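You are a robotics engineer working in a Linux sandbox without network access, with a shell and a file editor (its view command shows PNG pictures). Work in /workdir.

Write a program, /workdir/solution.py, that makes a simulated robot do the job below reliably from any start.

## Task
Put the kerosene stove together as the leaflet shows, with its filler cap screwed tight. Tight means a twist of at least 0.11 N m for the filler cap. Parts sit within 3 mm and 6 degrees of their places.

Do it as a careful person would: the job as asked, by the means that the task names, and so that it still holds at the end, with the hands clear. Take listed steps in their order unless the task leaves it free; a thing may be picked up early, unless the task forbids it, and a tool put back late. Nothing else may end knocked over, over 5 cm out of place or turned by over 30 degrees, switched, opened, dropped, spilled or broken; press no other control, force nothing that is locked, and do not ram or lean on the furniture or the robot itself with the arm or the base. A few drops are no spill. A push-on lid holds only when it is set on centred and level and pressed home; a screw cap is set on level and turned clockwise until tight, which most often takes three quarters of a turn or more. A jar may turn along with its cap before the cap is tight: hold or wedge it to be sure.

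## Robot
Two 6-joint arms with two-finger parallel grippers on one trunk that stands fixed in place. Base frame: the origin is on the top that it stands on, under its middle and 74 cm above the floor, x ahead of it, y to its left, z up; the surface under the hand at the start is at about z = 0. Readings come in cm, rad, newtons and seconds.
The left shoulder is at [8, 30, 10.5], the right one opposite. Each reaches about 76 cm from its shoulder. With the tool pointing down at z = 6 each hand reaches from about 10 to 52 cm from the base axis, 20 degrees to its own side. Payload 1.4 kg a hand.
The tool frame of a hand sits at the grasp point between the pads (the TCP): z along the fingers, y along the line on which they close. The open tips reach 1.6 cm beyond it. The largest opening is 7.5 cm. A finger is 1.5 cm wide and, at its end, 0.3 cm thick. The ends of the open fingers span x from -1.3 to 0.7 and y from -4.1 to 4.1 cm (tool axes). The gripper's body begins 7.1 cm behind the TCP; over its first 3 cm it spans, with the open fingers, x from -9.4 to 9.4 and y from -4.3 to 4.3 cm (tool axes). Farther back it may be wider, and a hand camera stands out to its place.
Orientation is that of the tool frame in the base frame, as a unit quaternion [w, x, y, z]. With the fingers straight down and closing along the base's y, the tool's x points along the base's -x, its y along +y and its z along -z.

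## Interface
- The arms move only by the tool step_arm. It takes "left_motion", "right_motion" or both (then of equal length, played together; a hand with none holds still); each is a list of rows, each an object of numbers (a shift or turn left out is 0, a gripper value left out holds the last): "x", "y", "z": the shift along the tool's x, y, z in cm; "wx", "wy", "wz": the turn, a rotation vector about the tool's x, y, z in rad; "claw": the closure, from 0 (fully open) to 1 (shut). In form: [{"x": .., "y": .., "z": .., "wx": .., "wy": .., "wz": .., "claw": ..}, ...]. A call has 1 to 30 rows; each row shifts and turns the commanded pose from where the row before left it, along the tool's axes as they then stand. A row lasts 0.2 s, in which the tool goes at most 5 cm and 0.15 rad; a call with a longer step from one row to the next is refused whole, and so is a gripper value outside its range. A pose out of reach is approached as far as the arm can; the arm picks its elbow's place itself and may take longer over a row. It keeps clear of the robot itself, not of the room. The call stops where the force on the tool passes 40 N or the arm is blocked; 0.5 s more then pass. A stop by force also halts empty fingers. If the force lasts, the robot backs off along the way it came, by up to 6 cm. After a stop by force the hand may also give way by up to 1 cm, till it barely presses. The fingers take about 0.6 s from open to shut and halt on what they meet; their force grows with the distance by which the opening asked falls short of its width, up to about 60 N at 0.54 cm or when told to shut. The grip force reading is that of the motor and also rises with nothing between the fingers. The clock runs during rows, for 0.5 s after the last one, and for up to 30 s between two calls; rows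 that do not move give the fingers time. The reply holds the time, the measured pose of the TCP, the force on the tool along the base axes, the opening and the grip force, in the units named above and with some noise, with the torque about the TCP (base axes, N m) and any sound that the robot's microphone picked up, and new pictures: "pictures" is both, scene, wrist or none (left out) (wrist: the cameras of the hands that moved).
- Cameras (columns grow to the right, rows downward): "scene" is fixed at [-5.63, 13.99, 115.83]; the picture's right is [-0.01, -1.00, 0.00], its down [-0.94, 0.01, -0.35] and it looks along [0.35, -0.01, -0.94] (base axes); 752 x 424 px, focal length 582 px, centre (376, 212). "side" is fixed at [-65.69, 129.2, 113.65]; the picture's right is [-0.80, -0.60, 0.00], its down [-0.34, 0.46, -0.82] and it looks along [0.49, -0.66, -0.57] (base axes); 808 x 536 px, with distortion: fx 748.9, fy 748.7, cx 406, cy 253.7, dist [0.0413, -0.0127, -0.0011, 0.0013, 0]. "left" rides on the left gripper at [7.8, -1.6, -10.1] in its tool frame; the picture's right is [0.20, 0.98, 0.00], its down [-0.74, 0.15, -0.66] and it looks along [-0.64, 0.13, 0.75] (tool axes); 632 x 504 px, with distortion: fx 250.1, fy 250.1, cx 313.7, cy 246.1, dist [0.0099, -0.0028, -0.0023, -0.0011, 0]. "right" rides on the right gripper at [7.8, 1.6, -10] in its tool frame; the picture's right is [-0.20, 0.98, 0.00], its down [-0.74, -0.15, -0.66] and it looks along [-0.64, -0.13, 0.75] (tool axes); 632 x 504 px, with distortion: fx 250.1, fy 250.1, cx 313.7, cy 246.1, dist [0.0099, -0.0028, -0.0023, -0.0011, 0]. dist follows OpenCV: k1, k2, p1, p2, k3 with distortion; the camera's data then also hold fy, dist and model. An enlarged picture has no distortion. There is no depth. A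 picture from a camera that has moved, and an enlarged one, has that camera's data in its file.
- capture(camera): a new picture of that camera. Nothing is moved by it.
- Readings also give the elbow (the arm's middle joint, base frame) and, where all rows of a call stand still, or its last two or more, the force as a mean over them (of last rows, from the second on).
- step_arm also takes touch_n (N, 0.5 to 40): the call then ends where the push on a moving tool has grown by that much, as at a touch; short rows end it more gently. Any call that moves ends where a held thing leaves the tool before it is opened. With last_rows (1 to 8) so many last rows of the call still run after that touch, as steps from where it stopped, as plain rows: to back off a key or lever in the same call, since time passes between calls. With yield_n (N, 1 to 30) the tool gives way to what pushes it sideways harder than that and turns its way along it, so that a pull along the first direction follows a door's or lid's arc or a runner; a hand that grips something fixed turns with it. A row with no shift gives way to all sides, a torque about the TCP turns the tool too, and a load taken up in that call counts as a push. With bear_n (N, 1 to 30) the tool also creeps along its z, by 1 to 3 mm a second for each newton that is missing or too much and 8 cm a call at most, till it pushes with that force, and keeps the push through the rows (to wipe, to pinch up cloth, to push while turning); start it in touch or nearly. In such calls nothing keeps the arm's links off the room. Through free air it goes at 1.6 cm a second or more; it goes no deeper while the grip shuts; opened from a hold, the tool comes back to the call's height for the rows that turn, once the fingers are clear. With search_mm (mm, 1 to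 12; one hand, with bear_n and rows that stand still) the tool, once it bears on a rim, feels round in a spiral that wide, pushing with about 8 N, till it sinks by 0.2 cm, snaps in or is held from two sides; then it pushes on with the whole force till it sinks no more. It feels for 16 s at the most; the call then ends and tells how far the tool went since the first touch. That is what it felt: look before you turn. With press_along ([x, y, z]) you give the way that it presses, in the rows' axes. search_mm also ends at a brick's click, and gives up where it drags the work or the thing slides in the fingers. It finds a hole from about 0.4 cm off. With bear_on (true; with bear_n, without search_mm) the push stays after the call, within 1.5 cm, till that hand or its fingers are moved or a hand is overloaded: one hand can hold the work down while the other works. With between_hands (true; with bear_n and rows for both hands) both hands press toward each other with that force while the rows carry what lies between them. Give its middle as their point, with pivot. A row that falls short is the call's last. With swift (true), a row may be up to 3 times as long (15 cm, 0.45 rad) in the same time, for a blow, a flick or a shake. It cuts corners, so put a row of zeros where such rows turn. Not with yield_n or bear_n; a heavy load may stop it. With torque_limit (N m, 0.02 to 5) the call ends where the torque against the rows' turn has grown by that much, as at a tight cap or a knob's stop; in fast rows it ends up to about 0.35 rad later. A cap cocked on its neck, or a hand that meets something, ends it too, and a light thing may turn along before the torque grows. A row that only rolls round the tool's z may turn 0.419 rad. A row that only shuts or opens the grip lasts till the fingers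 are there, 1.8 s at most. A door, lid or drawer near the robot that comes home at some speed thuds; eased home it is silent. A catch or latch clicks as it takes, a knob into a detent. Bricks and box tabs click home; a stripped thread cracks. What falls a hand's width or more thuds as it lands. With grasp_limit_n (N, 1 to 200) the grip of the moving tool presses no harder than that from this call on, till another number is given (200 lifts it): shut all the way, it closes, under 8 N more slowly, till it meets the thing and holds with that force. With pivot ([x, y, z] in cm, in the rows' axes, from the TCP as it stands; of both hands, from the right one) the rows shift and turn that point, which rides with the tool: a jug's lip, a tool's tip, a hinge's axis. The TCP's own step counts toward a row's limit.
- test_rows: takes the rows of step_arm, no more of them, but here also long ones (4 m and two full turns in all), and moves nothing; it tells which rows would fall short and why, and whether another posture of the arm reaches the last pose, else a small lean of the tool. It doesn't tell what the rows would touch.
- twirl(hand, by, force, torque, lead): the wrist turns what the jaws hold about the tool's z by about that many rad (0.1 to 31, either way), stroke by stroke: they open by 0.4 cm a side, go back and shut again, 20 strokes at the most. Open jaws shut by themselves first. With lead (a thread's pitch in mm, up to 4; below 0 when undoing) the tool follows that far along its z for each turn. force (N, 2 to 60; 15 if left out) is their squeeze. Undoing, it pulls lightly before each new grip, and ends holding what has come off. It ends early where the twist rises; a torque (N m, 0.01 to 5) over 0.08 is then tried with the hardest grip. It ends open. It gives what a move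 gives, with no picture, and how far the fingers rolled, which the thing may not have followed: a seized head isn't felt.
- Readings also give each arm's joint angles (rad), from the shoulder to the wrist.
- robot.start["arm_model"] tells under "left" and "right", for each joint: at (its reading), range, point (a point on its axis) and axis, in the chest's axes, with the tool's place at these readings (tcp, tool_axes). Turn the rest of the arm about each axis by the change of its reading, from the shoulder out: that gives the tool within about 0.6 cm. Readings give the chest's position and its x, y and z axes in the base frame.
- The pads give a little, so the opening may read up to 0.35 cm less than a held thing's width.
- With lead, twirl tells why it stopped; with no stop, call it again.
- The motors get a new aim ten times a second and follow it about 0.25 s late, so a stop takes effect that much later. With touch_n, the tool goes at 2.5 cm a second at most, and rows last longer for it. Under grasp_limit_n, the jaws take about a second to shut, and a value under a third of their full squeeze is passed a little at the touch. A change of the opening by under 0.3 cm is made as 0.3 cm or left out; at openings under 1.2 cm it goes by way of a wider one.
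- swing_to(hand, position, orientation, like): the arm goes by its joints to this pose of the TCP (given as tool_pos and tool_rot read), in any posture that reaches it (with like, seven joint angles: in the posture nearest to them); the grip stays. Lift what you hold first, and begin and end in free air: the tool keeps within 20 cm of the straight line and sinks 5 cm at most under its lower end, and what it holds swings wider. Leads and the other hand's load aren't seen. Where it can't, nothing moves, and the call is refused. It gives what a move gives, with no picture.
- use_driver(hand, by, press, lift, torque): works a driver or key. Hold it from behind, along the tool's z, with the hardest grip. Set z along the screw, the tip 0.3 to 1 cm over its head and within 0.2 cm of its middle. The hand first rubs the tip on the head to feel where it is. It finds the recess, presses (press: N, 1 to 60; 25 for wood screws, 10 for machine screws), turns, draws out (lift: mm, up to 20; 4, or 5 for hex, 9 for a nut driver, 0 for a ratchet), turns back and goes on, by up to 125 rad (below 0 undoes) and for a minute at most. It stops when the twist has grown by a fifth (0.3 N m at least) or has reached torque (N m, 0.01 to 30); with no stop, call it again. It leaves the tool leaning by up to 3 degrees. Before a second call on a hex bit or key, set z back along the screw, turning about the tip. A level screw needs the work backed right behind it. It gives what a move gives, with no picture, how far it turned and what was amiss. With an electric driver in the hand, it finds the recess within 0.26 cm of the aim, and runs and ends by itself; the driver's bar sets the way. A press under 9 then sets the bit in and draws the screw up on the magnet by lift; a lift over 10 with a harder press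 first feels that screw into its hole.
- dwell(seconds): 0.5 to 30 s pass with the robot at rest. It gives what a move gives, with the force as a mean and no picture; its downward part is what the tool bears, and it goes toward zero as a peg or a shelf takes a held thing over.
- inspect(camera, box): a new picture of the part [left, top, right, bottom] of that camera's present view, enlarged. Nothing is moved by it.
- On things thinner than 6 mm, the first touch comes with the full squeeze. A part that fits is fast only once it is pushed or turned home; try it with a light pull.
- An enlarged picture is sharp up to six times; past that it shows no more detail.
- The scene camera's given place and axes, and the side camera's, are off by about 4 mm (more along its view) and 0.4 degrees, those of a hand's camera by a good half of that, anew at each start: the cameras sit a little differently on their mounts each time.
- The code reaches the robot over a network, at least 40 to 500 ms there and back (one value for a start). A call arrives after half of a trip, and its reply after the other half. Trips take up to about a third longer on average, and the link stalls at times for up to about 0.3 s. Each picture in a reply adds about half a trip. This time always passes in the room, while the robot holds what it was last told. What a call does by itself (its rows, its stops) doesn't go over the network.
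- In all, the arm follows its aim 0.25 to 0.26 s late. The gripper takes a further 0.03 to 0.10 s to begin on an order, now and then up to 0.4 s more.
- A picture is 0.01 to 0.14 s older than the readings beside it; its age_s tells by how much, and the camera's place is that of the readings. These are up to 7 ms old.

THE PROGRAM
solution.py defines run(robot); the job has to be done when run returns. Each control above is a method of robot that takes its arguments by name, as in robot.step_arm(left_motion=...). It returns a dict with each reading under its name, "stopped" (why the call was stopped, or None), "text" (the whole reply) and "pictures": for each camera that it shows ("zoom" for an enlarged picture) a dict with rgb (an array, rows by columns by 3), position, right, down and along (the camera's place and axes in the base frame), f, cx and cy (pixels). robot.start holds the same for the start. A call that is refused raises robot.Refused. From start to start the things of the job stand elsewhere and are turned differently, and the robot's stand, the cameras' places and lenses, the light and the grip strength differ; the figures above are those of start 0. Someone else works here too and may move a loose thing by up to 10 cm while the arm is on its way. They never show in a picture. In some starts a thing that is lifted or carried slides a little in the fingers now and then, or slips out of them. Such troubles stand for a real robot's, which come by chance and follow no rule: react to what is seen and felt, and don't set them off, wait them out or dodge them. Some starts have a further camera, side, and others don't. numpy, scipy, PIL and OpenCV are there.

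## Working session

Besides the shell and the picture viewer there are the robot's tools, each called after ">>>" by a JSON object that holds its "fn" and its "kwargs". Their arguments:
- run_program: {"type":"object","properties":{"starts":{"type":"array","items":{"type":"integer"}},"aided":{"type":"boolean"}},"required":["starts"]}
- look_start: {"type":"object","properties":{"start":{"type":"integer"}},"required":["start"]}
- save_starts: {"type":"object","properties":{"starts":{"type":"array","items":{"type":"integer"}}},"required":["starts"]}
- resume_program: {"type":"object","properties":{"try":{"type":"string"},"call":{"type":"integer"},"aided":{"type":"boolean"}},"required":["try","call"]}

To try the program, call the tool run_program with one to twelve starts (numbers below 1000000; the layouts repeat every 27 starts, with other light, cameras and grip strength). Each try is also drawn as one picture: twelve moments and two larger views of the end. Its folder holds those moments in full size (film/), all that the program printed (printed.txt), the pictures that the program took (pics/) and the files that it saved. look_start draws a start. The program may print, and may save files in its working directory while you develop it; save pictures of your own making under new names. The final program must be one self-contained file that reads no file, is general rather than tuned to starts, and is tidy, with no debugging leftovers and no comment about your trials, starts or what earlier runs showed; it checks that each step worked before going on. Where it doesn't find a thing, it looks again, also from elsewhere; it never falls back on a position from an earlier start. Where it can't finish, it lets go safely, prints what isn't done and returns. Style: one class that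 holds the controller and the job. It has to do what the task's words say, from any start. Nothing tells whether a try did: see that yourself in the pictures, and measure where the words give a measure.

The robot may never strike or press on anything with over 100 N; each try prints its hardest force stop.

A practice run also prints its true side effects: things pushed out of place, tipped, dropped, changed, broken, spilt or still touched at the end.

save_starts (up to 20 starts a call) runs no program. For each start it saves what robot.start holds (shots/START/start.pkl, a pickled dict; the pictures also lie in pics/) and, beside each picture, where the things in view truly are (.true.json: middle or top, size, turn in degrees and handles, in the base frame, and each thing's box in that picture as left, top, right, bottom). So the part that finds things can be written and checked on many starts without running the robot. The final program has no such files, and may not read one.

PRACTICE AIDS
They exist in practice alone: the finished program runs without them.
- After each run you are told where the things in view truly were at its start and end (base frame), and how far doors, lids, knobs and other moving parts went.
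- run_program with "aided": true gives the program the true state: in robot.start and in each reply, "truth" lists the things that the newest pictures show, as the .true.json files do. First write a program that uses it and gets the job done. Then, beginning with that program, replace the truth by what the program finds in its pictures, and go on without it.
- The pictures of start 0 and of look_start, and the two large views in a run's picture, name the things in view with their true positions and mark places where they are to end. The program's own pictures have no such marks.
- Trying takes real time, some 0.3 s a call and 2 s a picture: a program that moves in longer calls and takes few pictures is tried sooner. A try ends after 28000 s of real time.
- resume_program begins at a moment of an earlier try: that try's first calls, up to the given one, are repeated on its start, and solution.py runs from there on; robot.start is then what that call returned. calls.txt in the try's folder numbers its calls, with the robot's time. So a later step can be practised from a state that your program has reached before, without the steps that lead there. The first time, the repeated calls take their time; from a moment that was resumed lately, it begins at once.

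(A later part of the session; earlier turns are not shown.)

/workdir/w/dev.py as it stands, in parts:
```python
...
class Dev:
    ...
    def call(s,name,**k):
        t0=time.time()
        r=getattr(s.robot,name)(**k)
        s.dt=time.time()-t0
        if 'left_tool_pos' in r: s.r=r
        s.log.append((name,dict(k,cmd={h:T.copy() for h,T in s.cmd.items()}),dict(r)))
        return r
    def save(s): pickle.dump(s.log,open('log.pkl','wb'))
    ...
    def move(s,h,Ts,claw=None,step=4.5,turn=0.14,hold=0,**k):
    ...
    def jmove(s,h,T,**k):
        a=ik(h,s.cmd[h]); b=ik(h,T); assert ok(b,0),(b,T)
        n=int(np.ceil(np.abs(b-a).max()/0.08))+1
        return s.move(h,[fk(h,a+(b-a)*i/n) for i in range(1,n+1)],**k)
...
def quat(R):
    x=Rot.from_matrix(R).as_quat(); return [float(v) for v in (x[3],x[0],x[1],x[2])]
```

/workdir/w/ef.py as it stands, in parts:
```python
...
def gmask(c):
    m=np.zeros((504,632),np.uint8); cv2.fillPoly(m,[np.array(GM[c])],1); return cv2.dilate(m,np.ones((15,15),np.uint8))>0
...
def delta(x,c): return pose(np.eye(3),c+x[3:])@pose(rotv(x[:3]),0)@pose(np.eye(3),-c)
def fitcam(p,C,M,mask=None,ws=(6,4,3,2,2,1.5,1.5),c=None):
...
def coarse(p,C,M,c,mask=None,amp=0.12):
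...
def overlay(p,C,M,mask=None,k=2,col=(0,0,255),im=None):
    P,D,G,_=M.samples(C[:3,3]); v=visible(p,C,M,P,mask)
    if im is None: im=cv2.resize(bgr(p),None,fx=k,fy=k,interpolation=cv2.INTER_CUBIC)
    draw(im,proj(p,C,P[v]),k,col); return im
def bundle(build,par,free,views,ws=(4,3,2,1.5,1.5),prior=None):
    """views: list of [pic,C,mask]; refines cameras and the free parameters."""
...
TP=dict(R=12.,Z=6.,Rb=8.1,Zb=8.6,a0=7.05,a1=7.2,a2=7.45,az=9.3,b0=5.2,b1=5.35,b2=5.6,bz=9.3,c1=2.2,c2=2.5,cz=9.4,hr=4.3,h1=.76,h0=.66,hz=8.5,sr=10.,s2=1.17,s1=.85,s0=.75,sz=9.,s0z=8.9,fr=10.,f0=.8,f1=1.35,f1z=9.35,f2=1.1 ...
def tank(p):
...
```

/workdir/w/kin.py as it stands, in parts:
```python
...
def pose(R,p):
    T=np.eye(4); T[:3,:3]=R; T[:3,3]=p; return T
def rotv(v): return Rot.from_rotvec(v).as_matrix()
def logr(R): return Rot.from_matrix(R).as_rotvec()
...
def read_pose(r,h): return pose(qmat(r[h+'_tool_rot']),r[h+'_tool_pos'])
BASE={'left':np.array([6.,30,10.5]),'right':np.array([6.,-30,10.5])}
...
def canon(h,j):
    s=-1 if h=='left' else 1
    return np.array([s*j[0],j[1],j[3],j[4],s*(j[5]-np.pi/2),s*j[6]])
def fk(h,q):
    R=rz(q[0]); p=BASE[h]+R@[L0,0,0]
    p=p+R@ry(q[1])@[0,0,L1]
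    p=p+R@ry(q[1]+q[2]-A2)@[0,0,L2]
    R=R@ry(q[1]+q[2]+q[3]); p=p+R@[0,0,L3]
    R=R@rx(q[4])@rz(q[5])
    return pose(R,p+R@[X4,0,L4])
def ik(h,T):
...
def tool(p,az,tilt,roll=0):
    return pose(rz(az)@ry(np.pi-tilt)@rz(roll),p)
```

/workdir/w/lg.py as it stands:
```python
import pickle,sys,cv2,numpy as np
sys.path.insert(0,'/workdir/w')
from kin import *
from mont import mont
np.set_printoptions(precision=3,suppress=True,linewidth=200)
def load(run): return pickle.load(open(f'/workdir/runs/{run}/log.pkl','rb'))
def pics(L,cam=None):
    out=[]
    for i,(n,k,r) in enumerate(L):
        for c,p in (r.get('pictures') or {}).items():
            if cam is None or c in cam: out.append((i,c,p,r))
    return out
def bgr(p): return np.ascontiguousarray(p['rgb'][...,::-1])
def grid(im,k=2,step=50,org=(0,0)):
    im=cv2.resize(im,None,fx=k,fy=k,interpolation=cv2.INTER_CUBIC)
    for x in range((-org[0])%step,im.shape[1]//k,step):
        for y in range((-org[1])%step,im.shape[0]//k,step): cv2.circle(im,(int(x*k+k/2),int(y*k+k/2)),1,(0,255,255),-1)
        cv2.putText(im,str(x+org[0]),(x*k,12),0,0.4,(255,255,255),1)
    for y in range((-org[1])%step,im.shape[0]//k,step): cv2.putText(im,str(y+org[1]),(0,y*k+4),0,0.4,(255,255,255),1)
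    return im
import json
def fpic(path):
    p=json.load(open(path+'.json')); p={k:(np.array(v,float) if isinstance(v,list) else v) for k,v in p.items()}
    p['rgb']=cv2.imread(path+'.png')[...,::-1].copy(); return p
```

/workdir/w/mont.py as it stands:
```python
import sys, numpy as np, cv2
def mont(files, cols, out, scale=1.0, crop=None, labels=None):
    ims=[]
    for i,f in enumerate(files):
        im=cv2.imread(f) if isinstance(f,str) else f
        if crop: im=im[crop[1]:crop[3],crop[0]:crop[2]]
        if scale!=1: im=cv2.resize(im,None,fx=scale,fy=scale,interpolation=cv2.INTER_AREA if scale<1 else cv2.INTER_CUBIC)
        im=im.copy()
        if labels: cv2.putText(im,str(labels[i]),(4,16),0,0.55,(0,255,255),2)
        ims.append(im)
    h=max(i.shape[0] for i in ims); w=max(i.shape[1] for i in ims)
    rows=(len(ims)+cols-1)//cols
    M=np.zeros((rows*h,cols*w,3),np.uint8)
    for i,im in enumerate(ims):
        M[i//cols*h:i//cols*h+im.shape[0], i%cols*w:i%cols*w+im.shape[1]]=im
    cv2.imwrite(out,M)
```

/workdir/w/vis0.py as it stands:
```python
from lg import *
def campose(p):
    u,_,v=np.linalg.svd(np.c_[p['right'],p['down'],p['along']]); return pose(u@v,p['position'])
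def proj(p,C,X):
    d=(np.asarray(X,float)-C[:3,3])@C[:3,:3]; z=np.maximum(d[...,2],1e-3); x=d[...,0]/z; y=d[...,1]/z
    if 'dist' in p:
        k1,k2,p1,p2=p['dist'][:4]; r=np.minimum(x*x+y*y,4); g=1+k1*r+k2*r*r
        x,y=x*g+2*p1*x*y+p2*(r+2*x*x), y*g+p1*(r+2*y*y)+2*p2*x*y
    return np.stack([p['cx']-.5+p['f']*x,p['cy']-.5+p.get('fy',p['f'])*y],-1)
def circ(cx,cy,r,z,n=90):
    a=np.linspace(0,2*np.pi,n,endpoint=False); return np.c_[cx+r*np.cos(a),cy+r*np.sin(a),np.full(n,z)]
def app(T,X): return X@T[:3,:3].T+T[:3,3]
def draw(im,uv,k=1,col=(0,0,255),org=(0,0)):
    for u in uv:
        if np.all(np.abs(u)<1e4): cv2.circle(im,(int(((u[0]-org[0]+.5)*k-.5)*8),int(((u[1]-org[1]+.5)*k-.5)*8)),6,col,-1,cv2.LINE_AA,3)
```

```bash
cd /workdir; cat > w/t3.py <<'E'
from ef import *
par=pickle.load(open('w/tp.pkl','rb')); M=tank(par)
out={}
for run in ('006_start25','006_start15'):
    L=load(run); t=L[0][2]['truth'][0]; T=pose(rz(np.radians(t['yaw'])),[t['centre'][0],t['centre'][1],0])
    ims=[]
    for i,c,p,r in pics(L,('left','right'))[2:]:
        C0=inv(T)@campose(p); H=inv(T)@read_pose(r,c); mask=gmask(c)
        C=coarse(p,C0,M,H[:3,3],mask); C=coarse(p,C,M,H[:3,3],mask,amp=.04); C,q,n=fitcam(p,C,M,mask)
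        E=inv(H)@C@inv(C0)@H
        print(run[-2:],i,c[0],'%.2f'%q,n,'q',np.round(canon(c,r[c+'_joint angles']),1),'dp',np.round(E[:3,3],2),'deg',np.round(np.degrees(logr(E[:3,:3])),1))
        out[run,i]=(C,q); ims.append(overlay(p,C,M,mask,k=1)[:300])
    mont(ims[:6]+ims[16:19],3,f'w/m{run[-2]}.png')
pickle.dump(out,open('w/fits.pkl','wb'))
E
time python3 w/t3.py
```

```text
25 4 l 0.73 1112 q [-0.5  0.2  1.4  1.3 -0.1 -0.6] dp [-0.02  0.55  0.36] deg [-1.   1.9 -0.3]
25 5 l 0.68 841 q [-0.6  0.4  1.   1.4  0.4  0.8] dp [0.87 0.09 0.15] deg [ 1.7  1.2 -1.3]
25 6 l 0.76 1032 q [-0.9  0.4  1.   1.5  0.1  0.4] dp [0.97 0.4  0.39] deg [ 1.3  2.  -0.4]
25 7 l 0.76 1017 q [-0.4  0.4  1.   1.5  0.1 -1.1] dp [-0.27  0.49  0.35] deg [-1.9  1.6 -0.3]
25 8 l 0.74 1066 q [-0.5  0.4  1.1  1.5 -0.  -0.6] dp [-0.07  0.56  0.33] deg [-1.   2.  -0.5]
25 9 l 0.83 729 q [-0.7  0.4  1.   1.2  0.2  0.1] dp [0.8  0.64 0.25] deg [ 0.5  2.3 -1. ]
25 10 l 0.81 636 q [-0.7  0.5  1.   1.2  0.1  0.1] dp [0.74 0.67 0.31] deg [ 0.3  2.2 -0.6]
25 11 l 0.66 1158 q [-0.6  0.5  1.   1.3  0.  -1.2] dp [-0.35  0.8   0.42] deg [-1.8  1.3 -0.3]
25 12 l 0.74 1199 q [-0.8  0.2  1.2  1.3 -0.   0.2] dp [0.76 0.53 0.46] deg [ 0.7  2.3 -0.3]
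25 13 l 0.65 1147 q [-1.  -0.   1.7  0.8 -0.2 -0.1] dp [0.85 0.76 0.6 ] deg [-0.   2.4  0.3]
25 14 l 0.80 710 q [-0.6  0.2  1.2  1.3 -0.3 -0.5] dp [0.38 0.52 0.53] deg [-0.3  1.9  0.6]
25 15 l 0.65 1339 q [-1.   0.2  1.4  1.4 -0.   0.7] dp [0.92 0.13 0.4 ] deg [ 1.7  1.7 -0.4]
25 16 l 0.73 1181 q [-0.8  0.1  1.5  1.4  0.   0.3] dp [0.54 0.34 0.31] deg [ 1.   2.3 -0.2]
25 17 l 0.77 1372 q [-0.6  0.   1.4  1.3 -0.1 -0.3] dp [0.31 0.36 0.41] deg [-0.3  2.3  0. ]
25 18 l 0.69 1046 q [-0.7 -0.1  1.8  1.1 -0.3 -0.8] dp [0.09 0.68 0.62] deg [-1.3  1.9  0.6]
25 19 l 0.72 1192 q [-0.7  0.2  1.4  1.1  0.  -0.7] dp [0.11 0.85 0.43] deg [-1.3  1.9 -0.2]
25 22 r 0.68 761 q [ 0.7  0.6  0.6  1.4 -0.2 -0.2] dp [0.55 0.1  0.2 ] deg [ 2.   1.1 -2.9]
25 23 r 0.67 1416 q [1.  0.1 1.4 1.1 0.1 0.3] dp [ 0.41 -0.03  0.23] deg [ 1.8  0.3 -3.1]
25 24 r 0.70 1108 q [ 0.9  0.2  1.4  1.2 -0.   0.3] dp [ 0.23 -0.01  0.16] deg [ 1.7  0.4 -3.3]
25 25 r 0.67 1299 q [1.  0.4 1.1 1.2 0.  0.6] dp [ 0.25 -0.19  0.37] deg [ 1.8 -0.3 -2.9]
25 26 r 0.66 1171 q [0.9 0.1 1.5 1.2 0.  0.4] dp [0.28 0.16 0.17] deg [ 1.8  0.2 -3.1]
25 27 r 0.71 1174 q [ 0.9  0.1  1.5  1.2 -0.  -0. ] dp [ 0.21 -0.19  0.16] deg [ 1.7  1.  -2.9]
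25 28 r 0.75 758 q [ 1.   0.5  0.8  1.3  0.1 -0.1] dp [0.4  0.   0.23] deg [ 1.5  1.4 -3.3]
25 29 r 0.65 1344 q [ 1.1  0.1  1.5  1.3  0.  -1.4] dp [ 0.32 -0.52  0.04] deg [-0.7  1.9 -2.9]
25 30 r 0.65 1202 q [0.7 0.5 1.  1.4 0.1 0.5] dp [0.45 0.17 0.02] deg [ 1.7 -0.2 -3. ]
25 31 r 0.63 1302 q [ 0.7  0.4  1.1  1.2 -0.3 -0.8] dp [ 0.35 -0.1   0.29] deg [ 0.4  1.7 -3.1]
25 32 r 0.63 1145 q [1.1 0.6 0.8 1.4 0.5 0.6] dp [ 0.45 -0.04  0.23] deg [ 1.5 -0.1 -3.5]
25 33 r 0.67 1218 q [0.9 0.5 1.  1.5 0.  1.7] dp [ 0.5  -0.11  0.31] deg [ 0.3 -1.4 -3.4]
25 34 r 0.60 1112 q [1.  0.2 1.4 0.9 0.2 0.1] dp [ 0.47 -0.09  0.33] deg [ 1.9  0.8 -3.1]
25 35 r 0.66 1403 q [1.  0.5 1.  1.3 0.1 0.1] dp [0.32 0.04 0.23] deg [ 1.5  0.7 -3.6]
25 36 r 0.65 1371 q [ 0.9  0.4  1.1  1.3 -0.2 -0.4] dp [ 0.33 -0.13  0.34] deg [ 1.2  1.4 -3.2]
25 37 r 0.64 1221 q [ 0.8  0.4  1.2  1.3 -0.  -1.4] dp [ 0.07 -0.25  0.05] deg [-0.4  1.6 -3.1]
15 4 l 0.69 1099 q [-0.5  0.2  1.4  1.3 -0.1 -0.6] dp [-0.14  0.83  0.67] deg [-3.3  1.7 -0.2]
15 5 l 0.70 845 q [-0.6  0.4  0.9  1.4  0.4  0.8] dp [0.99 0.7  0.67] deg [ 0.9  3.8 -1.5]
15 6 l 0.74 1082 q [-0.9  0.4  1.   1.5  0.1  0.4] dp [0.82 1.02 0.9 ] deg [-0.4  4.3 -0.4]
15 7 l 0.74 1105 q [-0.4  0.2  1.2  1.5  0.1 -1.3] dp [-0.41  0.63  0.86] deg [-3.4 -0.6 -0.3]
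15 8 l 0.71 1316 q [-0.4  0.1  1.5  1.1  0.3  0.5] dp [0.78 0.65 0.82] deg [-0.2  3.8 -1.5]
15 9 l 0.68 1231 q [-0.7  0.1  1.6  1.  -0.2 -0.3] dp [0.27 1.05 0.94] deg [-2.6  2.7  0.6]
15 10 l 0.66 1287 q [-0.5 -0.2  1.8  1.   0.4  0.9] dp [0.99 0.45 0.73] deg [ 1.2  3.8 -1.4]
15 11 l 0.77 926 q [-0.5  0.3  1.2  1.2  0.1 -0.7] dp [0.02 1.09 0.93] deg [-3.3  1.7 -0.3]
15 12 l 0.68 991 q [-0.6  0.5  0.8  1.5  0.3  1. ] dp [1.02 0.34 0.72] deg [ 1.4  3.6 -1.6]
15 13 l 0.72 1164 q [-0.4  0.2  1.2  1.3  0.3  0.5] dp [0.54 0.49 0.85] deg [-0.3  3.6 -1.2]
15 14 l 0.70 1363 q [-0.8 -0.   1.6  1.2 -0.2 -0.5] dp [0.1  1.26 1.03] deg [-3.3  2.1  0.6]
15 15 l 0.78 809 q [-0.4  0.3  1.1  1.3  0.1 -0.7] dp [0.03 0.99 0.99] deg [-3.4  1.3 -0.3]
15 16 l 0.68 1300 q [-0.9  0.3  1.3  1.2 -0.3 -0.9] dp [-0.26  1.47  1.07] deg [-3.7  0.9  0.8]
15 17 l 0.74 1236 q [-0.8  0.2  1.2  1.3 -0.   0.2] dp [0.54 0.87 1.08] deg [-1.5  3.9  0.1]
15 18 l 0.63 1155 q [-0.9 -0.   1.7  0.8 -0.2 -0.1] dp [0.85 1.25 1.17] deg [-2.3  3.5  1. ]
15 19 l 0.78 1250 q [-0.8  0.3  1.2  1.4 -0.  -1.4] dp [-0.79  0.98  1.11] deg [-3.7 -1.4  0.1]
15 22 r 0.68 1372 q [ 0.9  0.6  0.8  1.5 -0.1 -0.2] dp [ 0.49 -0.47  0.14] deg [ 2.3  1.9 -1.2]
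15 23 r 0.68 1420 q [0.9 0.2 1.4 1.1 0.1 0.3] dp [ 0.51 -0.32  0.27] deg [ 2.5  0.8 -1.8]
15 24 r 0.71 1141 q [ 0.9  0.3  1.3  1.2 -0.   0.3] dp [ 0.35 -0.26  0.12] deg [ 2.7  0.8 -1.6]
15 25 r 0.68 1305 q [1.  0.5 1.  1.3 0.  0.6] dp [ 0.31 -0.49  0.29] deg [ 2.6 -0.1 -1.5]
15 26 r 0.70 1187 q [0.9 0.2 1.4 1.2 0.  0.4] dp [ 0.3  -0.21  0.16] deg [ 2.6  0.6 -1.6]
15 27 r 0.70 1160 q [ 0.9  0.2  1.4  1.2 -0.  -0. ] dp [ 0.5  -0.47  0.14] deg [ 2.2  1.6 -1.3]
15 28 r 0.77 775 q [ 1.   0.7  0.4  1.5  0.1 -0.1] dp [ 0.62 -0.04  0.2 ] deg [ 1.9  1.9 -1.8]
15 29 r 0.67 1298 q [ 1.   0.2  1.4  1.3  0.  -1.4] dp [ 0.65 -0.13  0.02] deg [-0.9  2.6 -1.3]
15 30 r 0.65 1315 q [ 0.7  0.5  1.   1.2 -0.3 -0.8] dp [ 0.54 -0.01  0.13] deg [ 0.4  2.5 -1.5]
15 31 r 0.63 1289 q [ 0.8  0.6  0.9  1.3 -0.3 -0.6] dp [ 0.69 -0.36  0.08] deg [ 1.3  2.4 -1.3]
15 32 r 0.69 1363 q [0.8 0.5 1.  1.3 0.  0.2] dp [ 0.42 -0.08  0.14] deg [ 2.4  0.9 -1.7]
15 33 r 0.69 1396 q [ 0.9  0.4  1.   1.3  0.  -1. ] dp [ 0.53 -0.03  0.08] deg [ 0.2  2.5 -1.5]
15 34 r 0.59 719 q [ 1.   0.5  1.   0.9 -0.1 -0. ] dp [ 0.89 -0.61  0.31] deg [ 1.7  2.1 -1.3]
15 35 r 0.70 1126 q [ 0.9  0.4  1.1  1.4 -0.   0.2] dp [ 0.33 -0.21  0.17] deg [ 2.5  1.  -1.7]
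15 36 r 0.66 812 q [ 0.9  0.4  0.9  1.3 -0.3 -0.8] dp [ 0.79 -0.06  0.26] deg [ 0.4  2.9 -1.3]
15 38 r 0.74 1321 q [ 0.9  0.3  1.1  1.2 -0.   1.8] dp [ 0.1  -0.45  0.33] deg [ 1.1 -1.4 -1.9]
real	2m39.083s
user	2m12.211s
sys	0m10.653s
```

View /workdir/w/m2.png

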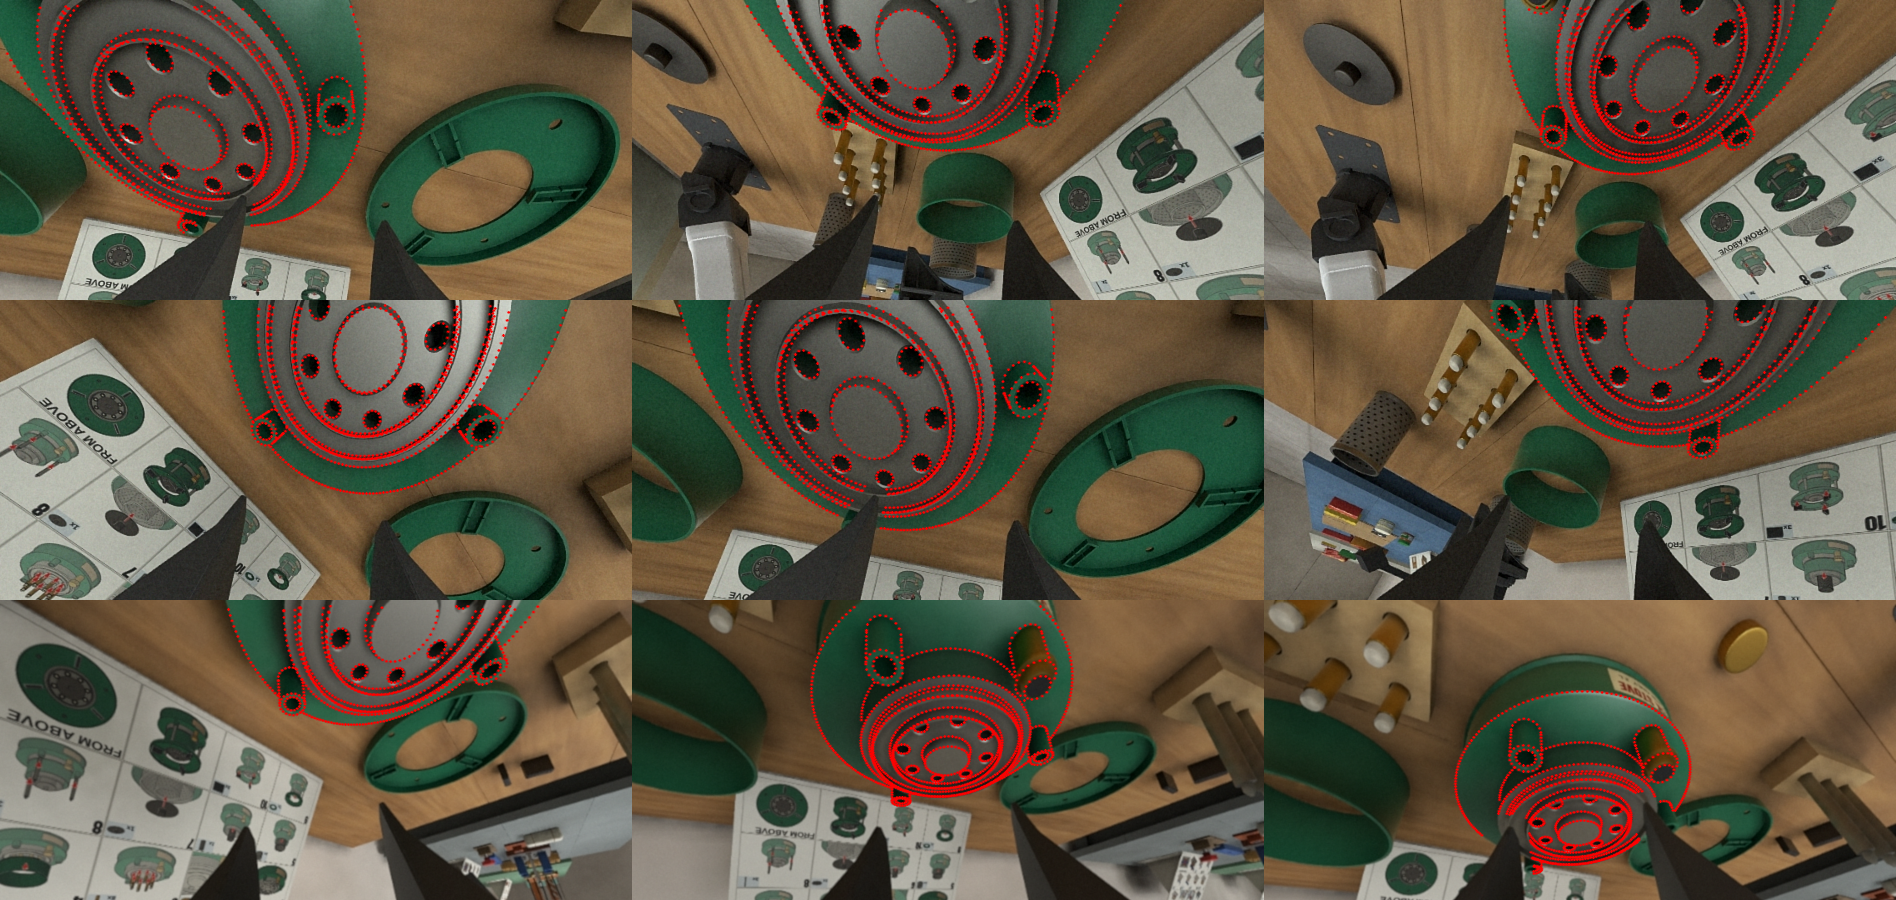

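```bash
cd /workdir; cat > w/t4.py <<'E'
from ef import *
par=pickle.load(open('w/tp.pkl','rb')); F=pickle.load(open('w/fits.pkl','rb'))
par.update(a0=6.97,a1=7.12,b0=5.15,b1=5.3,f1z=9.4)
V=[];K=[]
for run in ('006_start25','006_start15'):
    L=load(run)
    for i,c,p,r in pics(L,('left','right'))[2:]: V.append([p,F[run,i][0],gmask(c)]); K.append((run,i))
free=[k for k in TP if k not in('R','fz','f3','h1','s1')]
par,sd=bundle(tank,par,free,V,ws=(4,3,2,1.5,1.5))
print({k:round(float(v),3) for k,v in par.items()})
pickle.dump(par,open('w/tp2.pkl','wb')); pickle.dump({k:v[1] for k,v in zip(K,V)},open('w/fits2.pkl','wb'))
E
cat > w/t5.py <<'E'
from ef import *
from scipy.optimize import least_squares
F=pickle.load(open('w/fits2.pkl','rb'))
def grav(h,q):
    out=[]
    T=fk(h,q); m=app(T,np.array([[-3,0,-13.]]))[0]; rr=np.hypot(*(m-BASE[h])[:2])-2
    e=L1*np.sin(q[1]); w=e+L2*np.sin(q[1]+q[2]-A2)
    return np.array([rr+0.8*w+1.5*e, rr-e+.6*(w-e), rr-w])/30
for run in ('006_start25','006_start15'):
    L=load(run); t=L[0][2]['truth'][0]; T=pose(rz(np.radians(t['yaw'])),[t['centre'][0],t['centre'][1],0])
    for h in BASE:
        S=[]
        for i,c,p,r in pics(L,(h,))[1:]:
            Hr=read_pose(r,h); q=canon(h,r[h+'_joint angles']); S.append([q,inv(Hr)@campose(p),T@F[run,i],campose(p),q-ik(h,L[i][1]['cmd'][h])])
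        mount=np.mean([s[1] for s in S],0); u,_,v=np.linalg.svd(mount[:3,:3]); mount[:3,:3]=u@v
        for s in S: s[0]=ik(h,s[3]@inv(mount))
        for mode in ('off','off+cam+world','+grav','+back'):
            lev=('off','off+cam+world','+grav','+back').index(mode)
            sd=np.r_[[.05]*6,[.005]*3,[.2]*3,[.003,.003,.01,.1,.1,.1],[.03]*3,[.01]*6]*np.r_[[1]*6,[1 if lev>0 else 1e-6]*12,[1 if lev>1 else 1e-6]*3,[1 if lev>2 else 1e-6]*6]
            def res(z,pr=True):
                x=z*sd; R=[]
                for q,_,C,_,lag in S:
                    qq=q+x[:6]+np.tanh(lag/.003)*x[21:27]; qq[1:4]+=x[18:21]*grav(h,q)
                    H=delta(x[12:18],T[:3,3])@fk(h,qq); Ht=C@inv(mount@pose(rotv(x[6:9]),x[9:12])); E=inv(H)@Ht
                    R.append(np.r_[E[:3,3]/.05,logr(E[:3,:3])/.003])
                return np.r_[np.ravel(R),z] if pr else np.array(R)
            z=least_squares(res,np.zeros(27)).x; R=res(z,False); x=z*sd
            print(run[-2:],h,mode,'rms mm',np.round(R[:,:3].std(0)*.5,2),'deg',np.round(np.degrees(R[:,3:].std(0)*.003),2))
            if lev>1: print('     off',x[:6],'cam',x[6:12],'w',x[12:18],'g',x[18:21],'b',x[21:])
E
time python3 w/t4.py; python3 w/t5.py
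```

```text
{'R': 12.0, 'Z': 6.026, 'Rb': 8.053, 'Zb': 8.695, 'a0': 7.033, 'a1': 7.072, 'a2': 7.329, 'az': 9.374, 'b0': 5.2, 'b1': 5.236, 'b2': 5.486, 'bz': 9.352, 'c1': 2.187, 'c2': 2.422, 'cz': 9.616, 'hr': 4.263, 'h1': 0.76, 'h0': 0.613, 'hz': 8.599, 'sr': 9.923, 's2': 1.12, 's1': 0.85, 's0': 0.673, 'sz': 9.106, 's0z': 9.03, 'fr': 10.134, 'f0': 0.771, 'f1': 1.382, 'f1z': 9.31, 'f2': 1.085, 'fz': 10.4, 'f3': 1.0}
25 left off rms mm [1.45 1.11 0.84] deg [0.19 0.2  0.18]
25 left off+cam+world rms mm [0.68 0.88 0.38] deg [0.12 0.11 0.17]
25 left +grav rms mm [0.54 0.91 0.25] deg [0.14 0.12 0.17]
     off [ 0.022  0.018 -0.002  0.032  0.012 -0.001] cam [ 0.002 -0.    -0.001  0.031 -0.064  0.012] w [ 0.005 -0.003 -0.017  0.188 -0.108 -0.158] g [-0.003 -0.005  0.035] b [ 0.  0.  0.  0. -0.  0.]
25 left +back rms mm [0.34 0.62 0.21] deg [0.13 0.12 0.05]
     off [ 0.02   0.017 -0.012  0.034  0.01  -0.002] cam [ 0.001 -0.001 -0.001 -0.003 -0.025  0.067] w [ 0.003 -0.003 -0.017  0.176 -0.097 -0.145] g [-0.002  0.002  0.029] b [ 0.003  0.001  0.    -0.     0.001  0.001]
25 right off rms mm [1.09 2.03 1.14] deg [0.28 0.15 0.16]
25 right off+cam+world rms mm [0.7  0.93 0.49] deg [0.16 0.08 0.12]
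25 right +grav rms mm [0.64 0.85 0.5 ] deg [0.17 0.1  0.13]
     off [ 0.008  0.011 -0.029  0.016  0.021 -0.053] cam [ 0.002  0.    -0.001 -0.029 -0.285 -0.244] w [-0.005 -0.004 -0.009  0.139  0.196 -0.162] g [-0.     0.008  0.041] b [ 0. -0.  0.  0.  0.  0.]
25 right +back rms mm [0.41 0.65 0.35] deg [0.14 0.09 0.08]
     off [ 0.005  0.015 -0.024  0.013  0.018 -0.053] cam [ 0.001  0.    -0.001 -0.003 -0.22  -0.312] w [-0.006 -0.007 -0.007  0.103  0.147 -0.13 ] g [-0.001  0.005  0.037] b [ 0.003  0.     0.    -0.     0.002  0.   ]
15 left off rms mm [2.38 2.4  1.79] deg [0.14 0.24 0.18]
15 left off+cam+world rms mm [0.78 0.89 0.73] deg [0.13 0.13 0.18]
15 left +grav rms mm [0.68 0.92 0.65] deg [0.13 0.13 0.17]
     off [ 0.014  0.013  0.012  0.037 -0.023 -0.003] cam [ 0.005  0.002 -0.002  0.288 -0.219  0.417] w [ 0.012 -0.003 -0.012  0.521 -0.377 -0.006] g [-0.003 -0.007  0.057] b [ 0.  0.  0. -0. -0.  0.]
15 left +back rms mm [0.63 0.78 0.46] deg [0.12 0.14 0.11]
     off [ 0.014  0.011  0.009  0.036 -0.023 -0.004] cam [ 0.005  0.002 -0.001  0.255 -0.113  0.365] w [ 0.012 -0.003 -0.012  0.527 -0.382 -0.029] g [-0.002 -0.002  0.04 ] b [0.003 0.001 0.001 0.    0.001 0.002]
15 right off rms mm [1.25 1.99 0.75] deg [0.18 0.23 0.18]
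15 right off+cam+world rms mm [0.62 1.23 0.43] deg [0.12 0.15 0.15]
15 right +grav rms mm [0.54 1.17 0.44] deg [0.13 0.13 0.15]
     off [ 0.001  0.009 -0.007  0.012  0.026 -0.02 ] cam [ 0.005 -0.003 -0.003 -0.019 -0.018 -0.377] w [-0.008 -0.009  0.003  0.167  0.188 -0.093] g [-0.     0.002  0.045] b [ 0. -0.  0.  0.  0.  0.]
15 right +back rms mm [0.37 0.56 0.43] deg [0.12 0.12 0.07]
     off [ 0.002  0.019 -0.01   0.013  0.027 -0.015] cam [ 0.003 -0.003 -0.003 -0.005  0.098 -0.408] w [-0.007 -0.009  0.007  0.079  0.073 -0.048] g [-0.001  0.001  0.026] b [0.004 0.    0.    0.    0.002 0.001]
real	0m20.027s
user	0m14.772s
sys	0m0.611s
```

```bash
cd /workdir; cat > solution.py <<'E'
import sys; sys.path.insert(0,'/workdir/w')
from dev import *
def run(robot):
    d=Dev(robot)
    def zoom(cam,c,k):
        p=robot.start['pictures'][cam]; H,W=p['rgb'].shape[:2]; v=np.array(c)-p['position']
        u=np.array([p['cx']+p['f']*v@p['right']/(v@p['along']), p['cy']+p['f']*v@p['down']/(v@p['along'])])
        d.call('inspect',camera=cam,box=[int(x) for x in (u[0]-W/k/2,u[1]-H/k/2,u[0]+W/k/2,u[1]+H/k/2)])
    def swing(h,T):
        r=d.call('swing_to',hand=h,position=[float(x) for x in T[:3,3]],orientation=quat(T[:3,:3])); d.cmd[h]=T
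    swing('left',tool([38,30,25],0,.45)); swing('right',tool([38,-30,25],0,.45))
    # the hands look at each other
    d.jmove('right',tool([26,-12,38],1.5,1.0))
    for roll in (0,1.57,-1.57):
        d.jmove('left',tool([34,14,32],-.5,1.57,roll),hold=1)
        d.call('capture',camera='right'); zoom('scene',[28,17,34],2.6); zoom('side',[28,17,34],3.2)
    d.jmove('left',tool([34,14,32],-.5,1.57,0),hold=1)
    for h in BASE:
        d.jmove(h,tool([26,22 if h=='left' else -22,30],-1 if h=='left' else 1,.6))
        d.jmove(h,tool([20,8 if h=='left' else -8,14],-1 if h=='left' else 1,0))
        for c in (0,.3,.6,.84,1):
            d.move(h,d.cmd[h],claw=c,hold=3,pictures='wrist'); print(d.r[h+'_grip_width'],d.r[h+'_finger_force'])
        d.move(h,d.cmd[h],claw=0,hold=3)
        d.jmove(h,tool([26,22 if h=='left' else -22,30],-1 if h=='left' else 1,.6))
        d.jmove(h,tool([30,50 if h=='left' else -50,35],.6 if h=='left' else -.6,.8))
    d.save()
E
python3 -c "
import sys; sys.path.insert(0,'w')
from lg import *
for h,T in (('right',tool([26,-12,38],1.5,1.0)),('left',tool([34,14,32],-.5,1.57,1.57)),('left',tool([26,22,30],-1,.6)),('left',tool([20,8,14],-1,0)),('left',tool([30,50,35],.6,.8))): print(ik(h,T))
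mont([f'runs/004_start22/pics/{i:03d}_zoom.png' for i in (14,15,17)],3,'w/m1.png',0.8)
"
```

```text
[ 0.323 -0.028  0.914  1.718 -0.89  -0.916]
[-0.811 -0.756  2.475 -0.147 -0.311  1.57 ]
[-0.185 -0.257  1.335  1.625  0.424  0.72 ]
[-1.003  0.125  1.633  1.384 -0.    -0.003]
[ 0.732 -0.091  1.1    1.337  0.095  0.092]
```

View /workdir/w/m1.png

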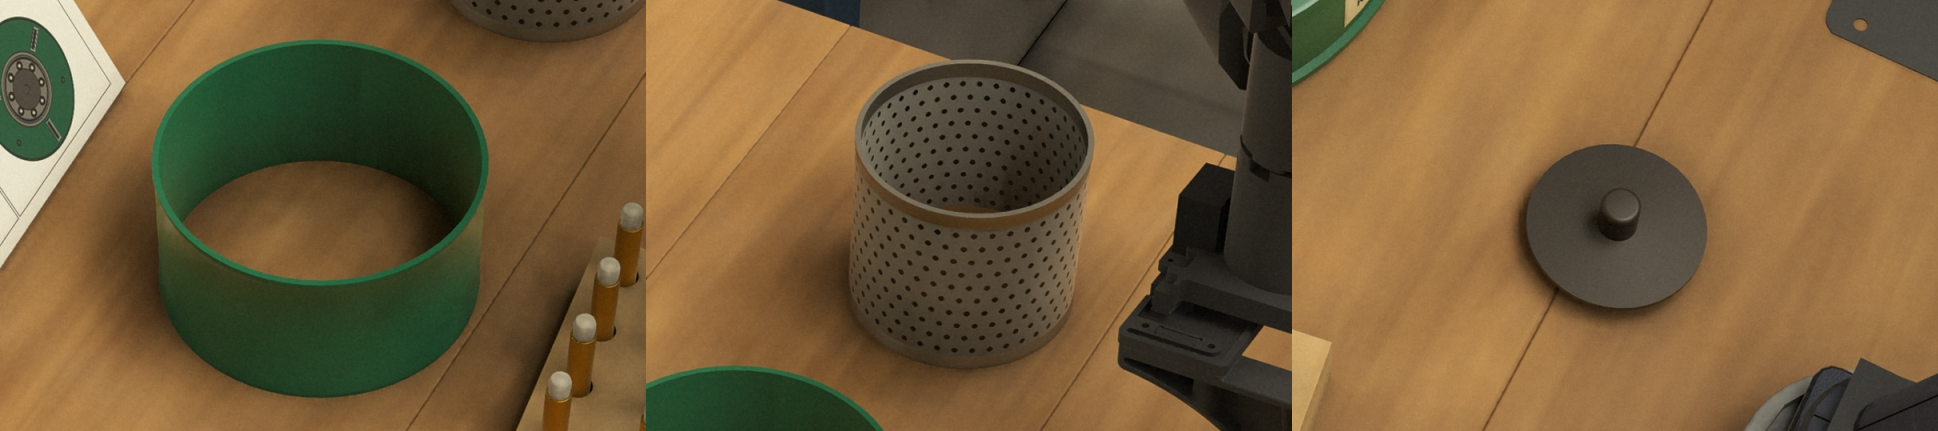

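```bash
cd /workdir; cat >> w/dev.py <<'E'
def zoom(d,cam,c,k):
    p=d.robot.start['pictures'][cam]; H,W=p['rgb'].shape[:2]; v=np.array(c)-p['position']
    u=np.array([p['cx']+p['f']*v@p['right']/(v@p['along']), p['cy']+p['f']*v@p['down']/(v@p['along'])])
    u=np.clip(u,[W/k/2+1,H/k/2+1],[W-W/k/2-1,H-H/k/2-1])
    return d.call('inspect',camera=cam,box=[int(x) for x in (u[0]-W/k/2,u[1]-H/k/2,u[0]+W/k/2,u[1]+H/k/2)])
def swing(d,h,T):
    r=d.call('swing_to',hand=h,position=[float(x) for x in T[:3,3]],orientation=quat(T[:3,:3])); d.cmd[h]=T
E
cat > solution.py <<'E'
import sys; sys.path.insert(0,'/workdir/w')
from dev import *
def run(robot):
    d=Dev(robot)
    for h in BASE:
        q=d.q(h); q[1]-=.3; q[2]-=.1; q[3]=1.3; swing(d,h,fk(h,q))
    d.jmove('left',fk('left',[.9,-.3,1.2,1.2,0,0]))
    h='right'
    for q in ([.3,-.4,1.9,.1,0,0],[.3,-.4,1.9,.1,0,1.57],[.3,-.4,1.9,.1,0,-1.57]):
        T=fk(h,q); d.jmove(h,T,hold=1)
        c=app=T[:3,3]-T[:3,2]*11; zoom(d,'scene',c,2.6); zoom(d,'side',c,3.2)
    d.call('capture',camera='scene'); d.call('capture',camera='side')
    d.jmove('right',fk('right',[-1.6,-.3,1.2,1.2,0,0]))
    d.call('capture',camera='scene'); d.call('capture',camera='side')
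    T=robot.start['truth']; seen=set()
    pts=[]
    for t in T:
        if t['name'] not in seen: seen.add(t['name']); pts.append((t['centre'],5 if 'tank' in t['name'] else 6))
    pts[1]=(np.mean([t['centre'] for t in T if 'wick' in t['name']],0),6)
    pts[-1]=(np.mean([t['centre'] for t in T if 'leg' in t['name']],0),6)
    pts+=[([46,13,1],4.4),([20,3,1],6),([15,-9,1],6),([62,-28,12],2)]
    for c,k in pts: zoom(d,'scene',c,k); zoom(d,'side',c,k)
    for h,q in (('left',[-.6,.2,1.1,1.5,0,0]),('right',[.2,.2,1.1,1.5,0,0])):
        d.jmove(h,fk(h,q))
        for c in (0,.3,.6,.84,1):
            d.move(h,d.cmd[h],claw=c,hold=3,pictures='wrist'); print(d.r[h+'_grip_width'],d.r[h+'_finger_force'])
    d.save()
E
cp solution.py w/s_geo.py
```

```text
(no output)
```

>>> {"fn": "run_program", "kwargs": {"starts": [10], "aided": true}}

```text
start 10: the program ran to its end; ended at 71 s after 52 calls; force stops 0; side effects: none; picture: runs/007_start10/film.png
truly, at the start (base frame, cm): stove tank middle [34.1, -14.0, 5.2], turned -88.0 degrees; wick tube middle [17.2, -38.8, 4.0], turned -126.0 degrees; wick tube middle [15.1, -41.7, 4.0], turned -126.0 degrees; wick tube middle [13.0, -44.6, 4.0], turned -126.0 degrees; wick tube middle [10.9, -47.5, 4.0], turned -126.0 degrees; wick tube middle [20.8, -41.4, 4.0], turned -126.0 degrees; wick tube middle [18.7, -44.3, 4.0], turned -126.0 degrees; wick tube middle [16.5, -47.2, 4.0], turned -126.0 degrees; wick tube middle [14.4, -50.1, 4.0], turned -126.0 degrees; draught drum middle [38.5, -43.0, 3.9], turned 152.0 degrees; wide burner sleeve middle [34.5, -65.6, 4.9], turned -11.0 degrees; narrow burner sleeve middle [53.0, -24.4, 5.7], turned -123.0 degrees; flame spreader middle [18.5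, -61.6, 1.5], turned -152.0 degrees; stove leg middle [22.8, 19.2, 8.3], turned -94.0 degrees; stove leg middle [22.5, 15.2, 8.3], turned -94.0 degrees; stove leg middle [22.3, 11.2, 8.3], turned -94.0 degrees
truly, at the end (base frame, cm): stove tank middle [34.1, -14.0, 5.2], turned -88.0 degrees; wick tube middle [17.2, -38.8, 4.0], turned -126.0 degrees; wick tube middle [15.1, -41.7, 4.0], turned -126.0 degrees; wick tube middle [13.0, -44.6, 4.0], turned -126.0 degrees; wick tube middle [10.9, -47.5, 4.0], turned -126.0 degrees; wick tube middle [20.8, -41.4, 4.0], turned -126.0 degrees; wick tube middle [18.7, -44.3, 4.0], turned -126.0 degrees; wick tube middle [16.5, -47.2, 4.0], turned -126.0 degrees; wick tube middle [14.4, -50.1, 4.0], turned -126.0 degrees; draught drum middle [38.5, -43.0, 3.9], turned 152.0 degrees; wide burner sleeve middle [34.5, -65.6, 4.9], turned -11.0 degrees; narrow burner sleeve middle [53.0, -24.4, 5.7], turned -123.0 degrees; flame spreader middle [18.5, -61.6, 1.5], turned -152.0 degrees; stove leg middle [22.8, 19.2, 8.3], turned -94.0 degrees; stove leg middle [22.5, 15.2, 8.3], turned -94.0 degrees; stove leg middle [22.3, 11.2, 8.3], turned -94.0 degrees
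7.49 0.2
5.3 0.0
3.0 0.0
1.21 0.1
0.0 43.3
7.49 0.0
5.3 0.0
3.0 0.0
1.21 0.1
0.0 43.1
```

```bash
cd /workdir; python3 -c "
import sys; sys.path.insert(0,'w')
from lg import *
L=load('007_start10'); P=pics(L,('zoom',))
print([i for i,c,p,r in P])
mont([bgr(P[k][2]) for k in (0,2,4,1,3,5)],3,'w/m1.png',0.8)
"
```

```text
[5, 6, 8, 9, 12, 13, 19, 20, 21, 22, 23, 24, 25, 26, 27, 28, 29, 30, 31, 32, 33, 34, 35, 36, 37, 38, 39, 40]
```

View /workdir/w/m1.png

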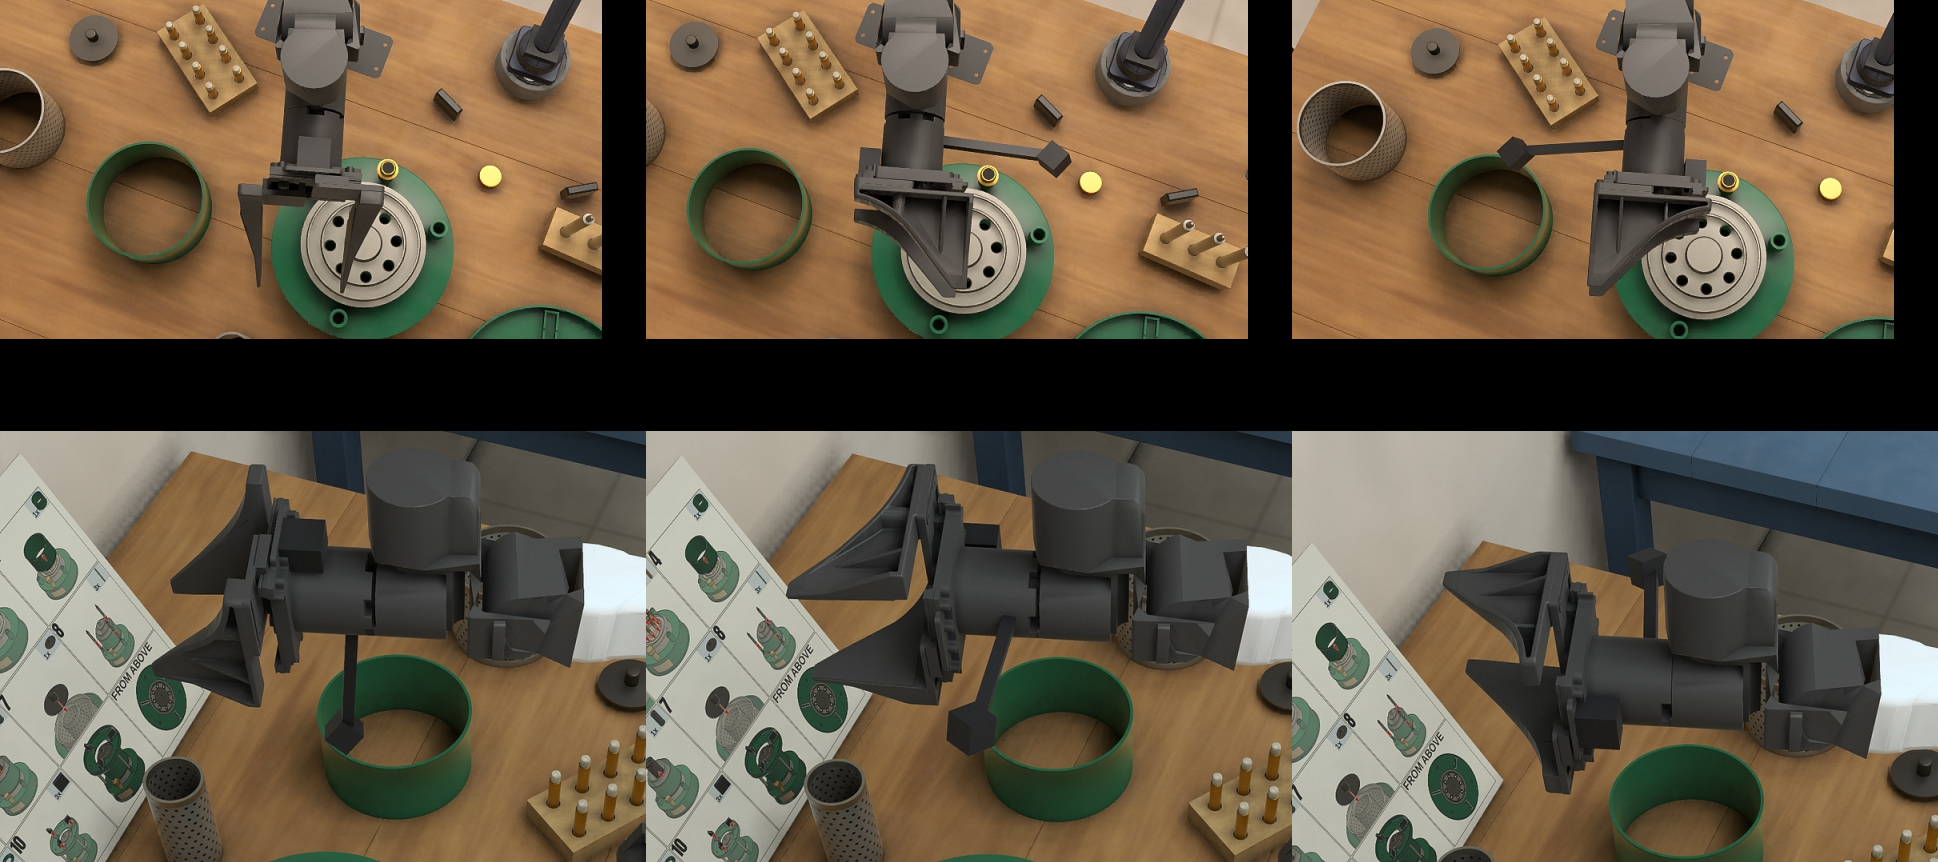

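```bash
cd /workdir; cat >> w/ef.py <<'E'
def rect(p,C,T,xr,yr,k=30,step=1,lab=2):
    """picture resampled on the plane z=0 of frame T"""
    x=np.arange(xr[0],xr[1],1/k); y=np.arange(yr[1],yr[0],-1/k); X,Y=np.meshgrid(x,y)
    uv=proj(p,C,app(T,np.stack([X,Y,0*X],-1))).astype(np.float32)
    im=cv2.remap(bgr(p),uv,None,cv2.INTER_CUBIC)
    for a in np.arange(np.ceil(xr[0]),xr[1],step):
        for b in np.arange(np.ceil(yr[0]),yr[1],step): cv2.circle(im,(int(round((a-xr[0])*k)),int(round((yr[1]-b)*k))),1,(0,255,255) if a and b else (0,0,255),-1)
        if a%lab==0: cv2.putText(im,'%g'%a,(int((a-xr[0])*k)-6,12),0,.4,(255,255,255))
    for b in np.arange(np.ceil(yr[0]),yr[1],step):
        if b%lab==0: cv2.putText(im,'%g'%b,(0,int((yr[1]-b)*k)+4),0,.4,(255,255,255))
    return im
E
python3 -c "
import sys; sys.path.insert(0,'w')
from ef import *
L=load('007_start10'); P=pics(L,('zoom',))
ims=[]
def H(i):
    while 'right_tool_pos' not in L[i][2]: i-=1
    return read_pose(L[i][2],'right')
i,c,p,r=P[0]; ims.append(rect(p,campose(p),H(i)@pose(np.array([[0,0,1],[1,0,0],[0,1,0.]]),[-1,0,0]),(-9,9),(-28,4),26))
i,c,p,r=P[2]; ims.append(rect(p,campose(p),H(i)@pose(np.array([[1,0,0],[0,0,-1],[0,1,0.]]),[0,0,0]),(-13,12),(-28,4),26))
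i,c,p,r=P[4]; ims.append(rect(p,campose(p),H(i)@pose(np.array([[1,0,0],[0,0,-1],[0,1,0.]]),[0,0,0]),(-13,12),(-28,4),26))
cv2.imwrite('w/m1.png',np.hstack([np.clip(i*1.5,0,255).astype(np.uint8) for i in ims]))
"
```

```text
(no output)
```

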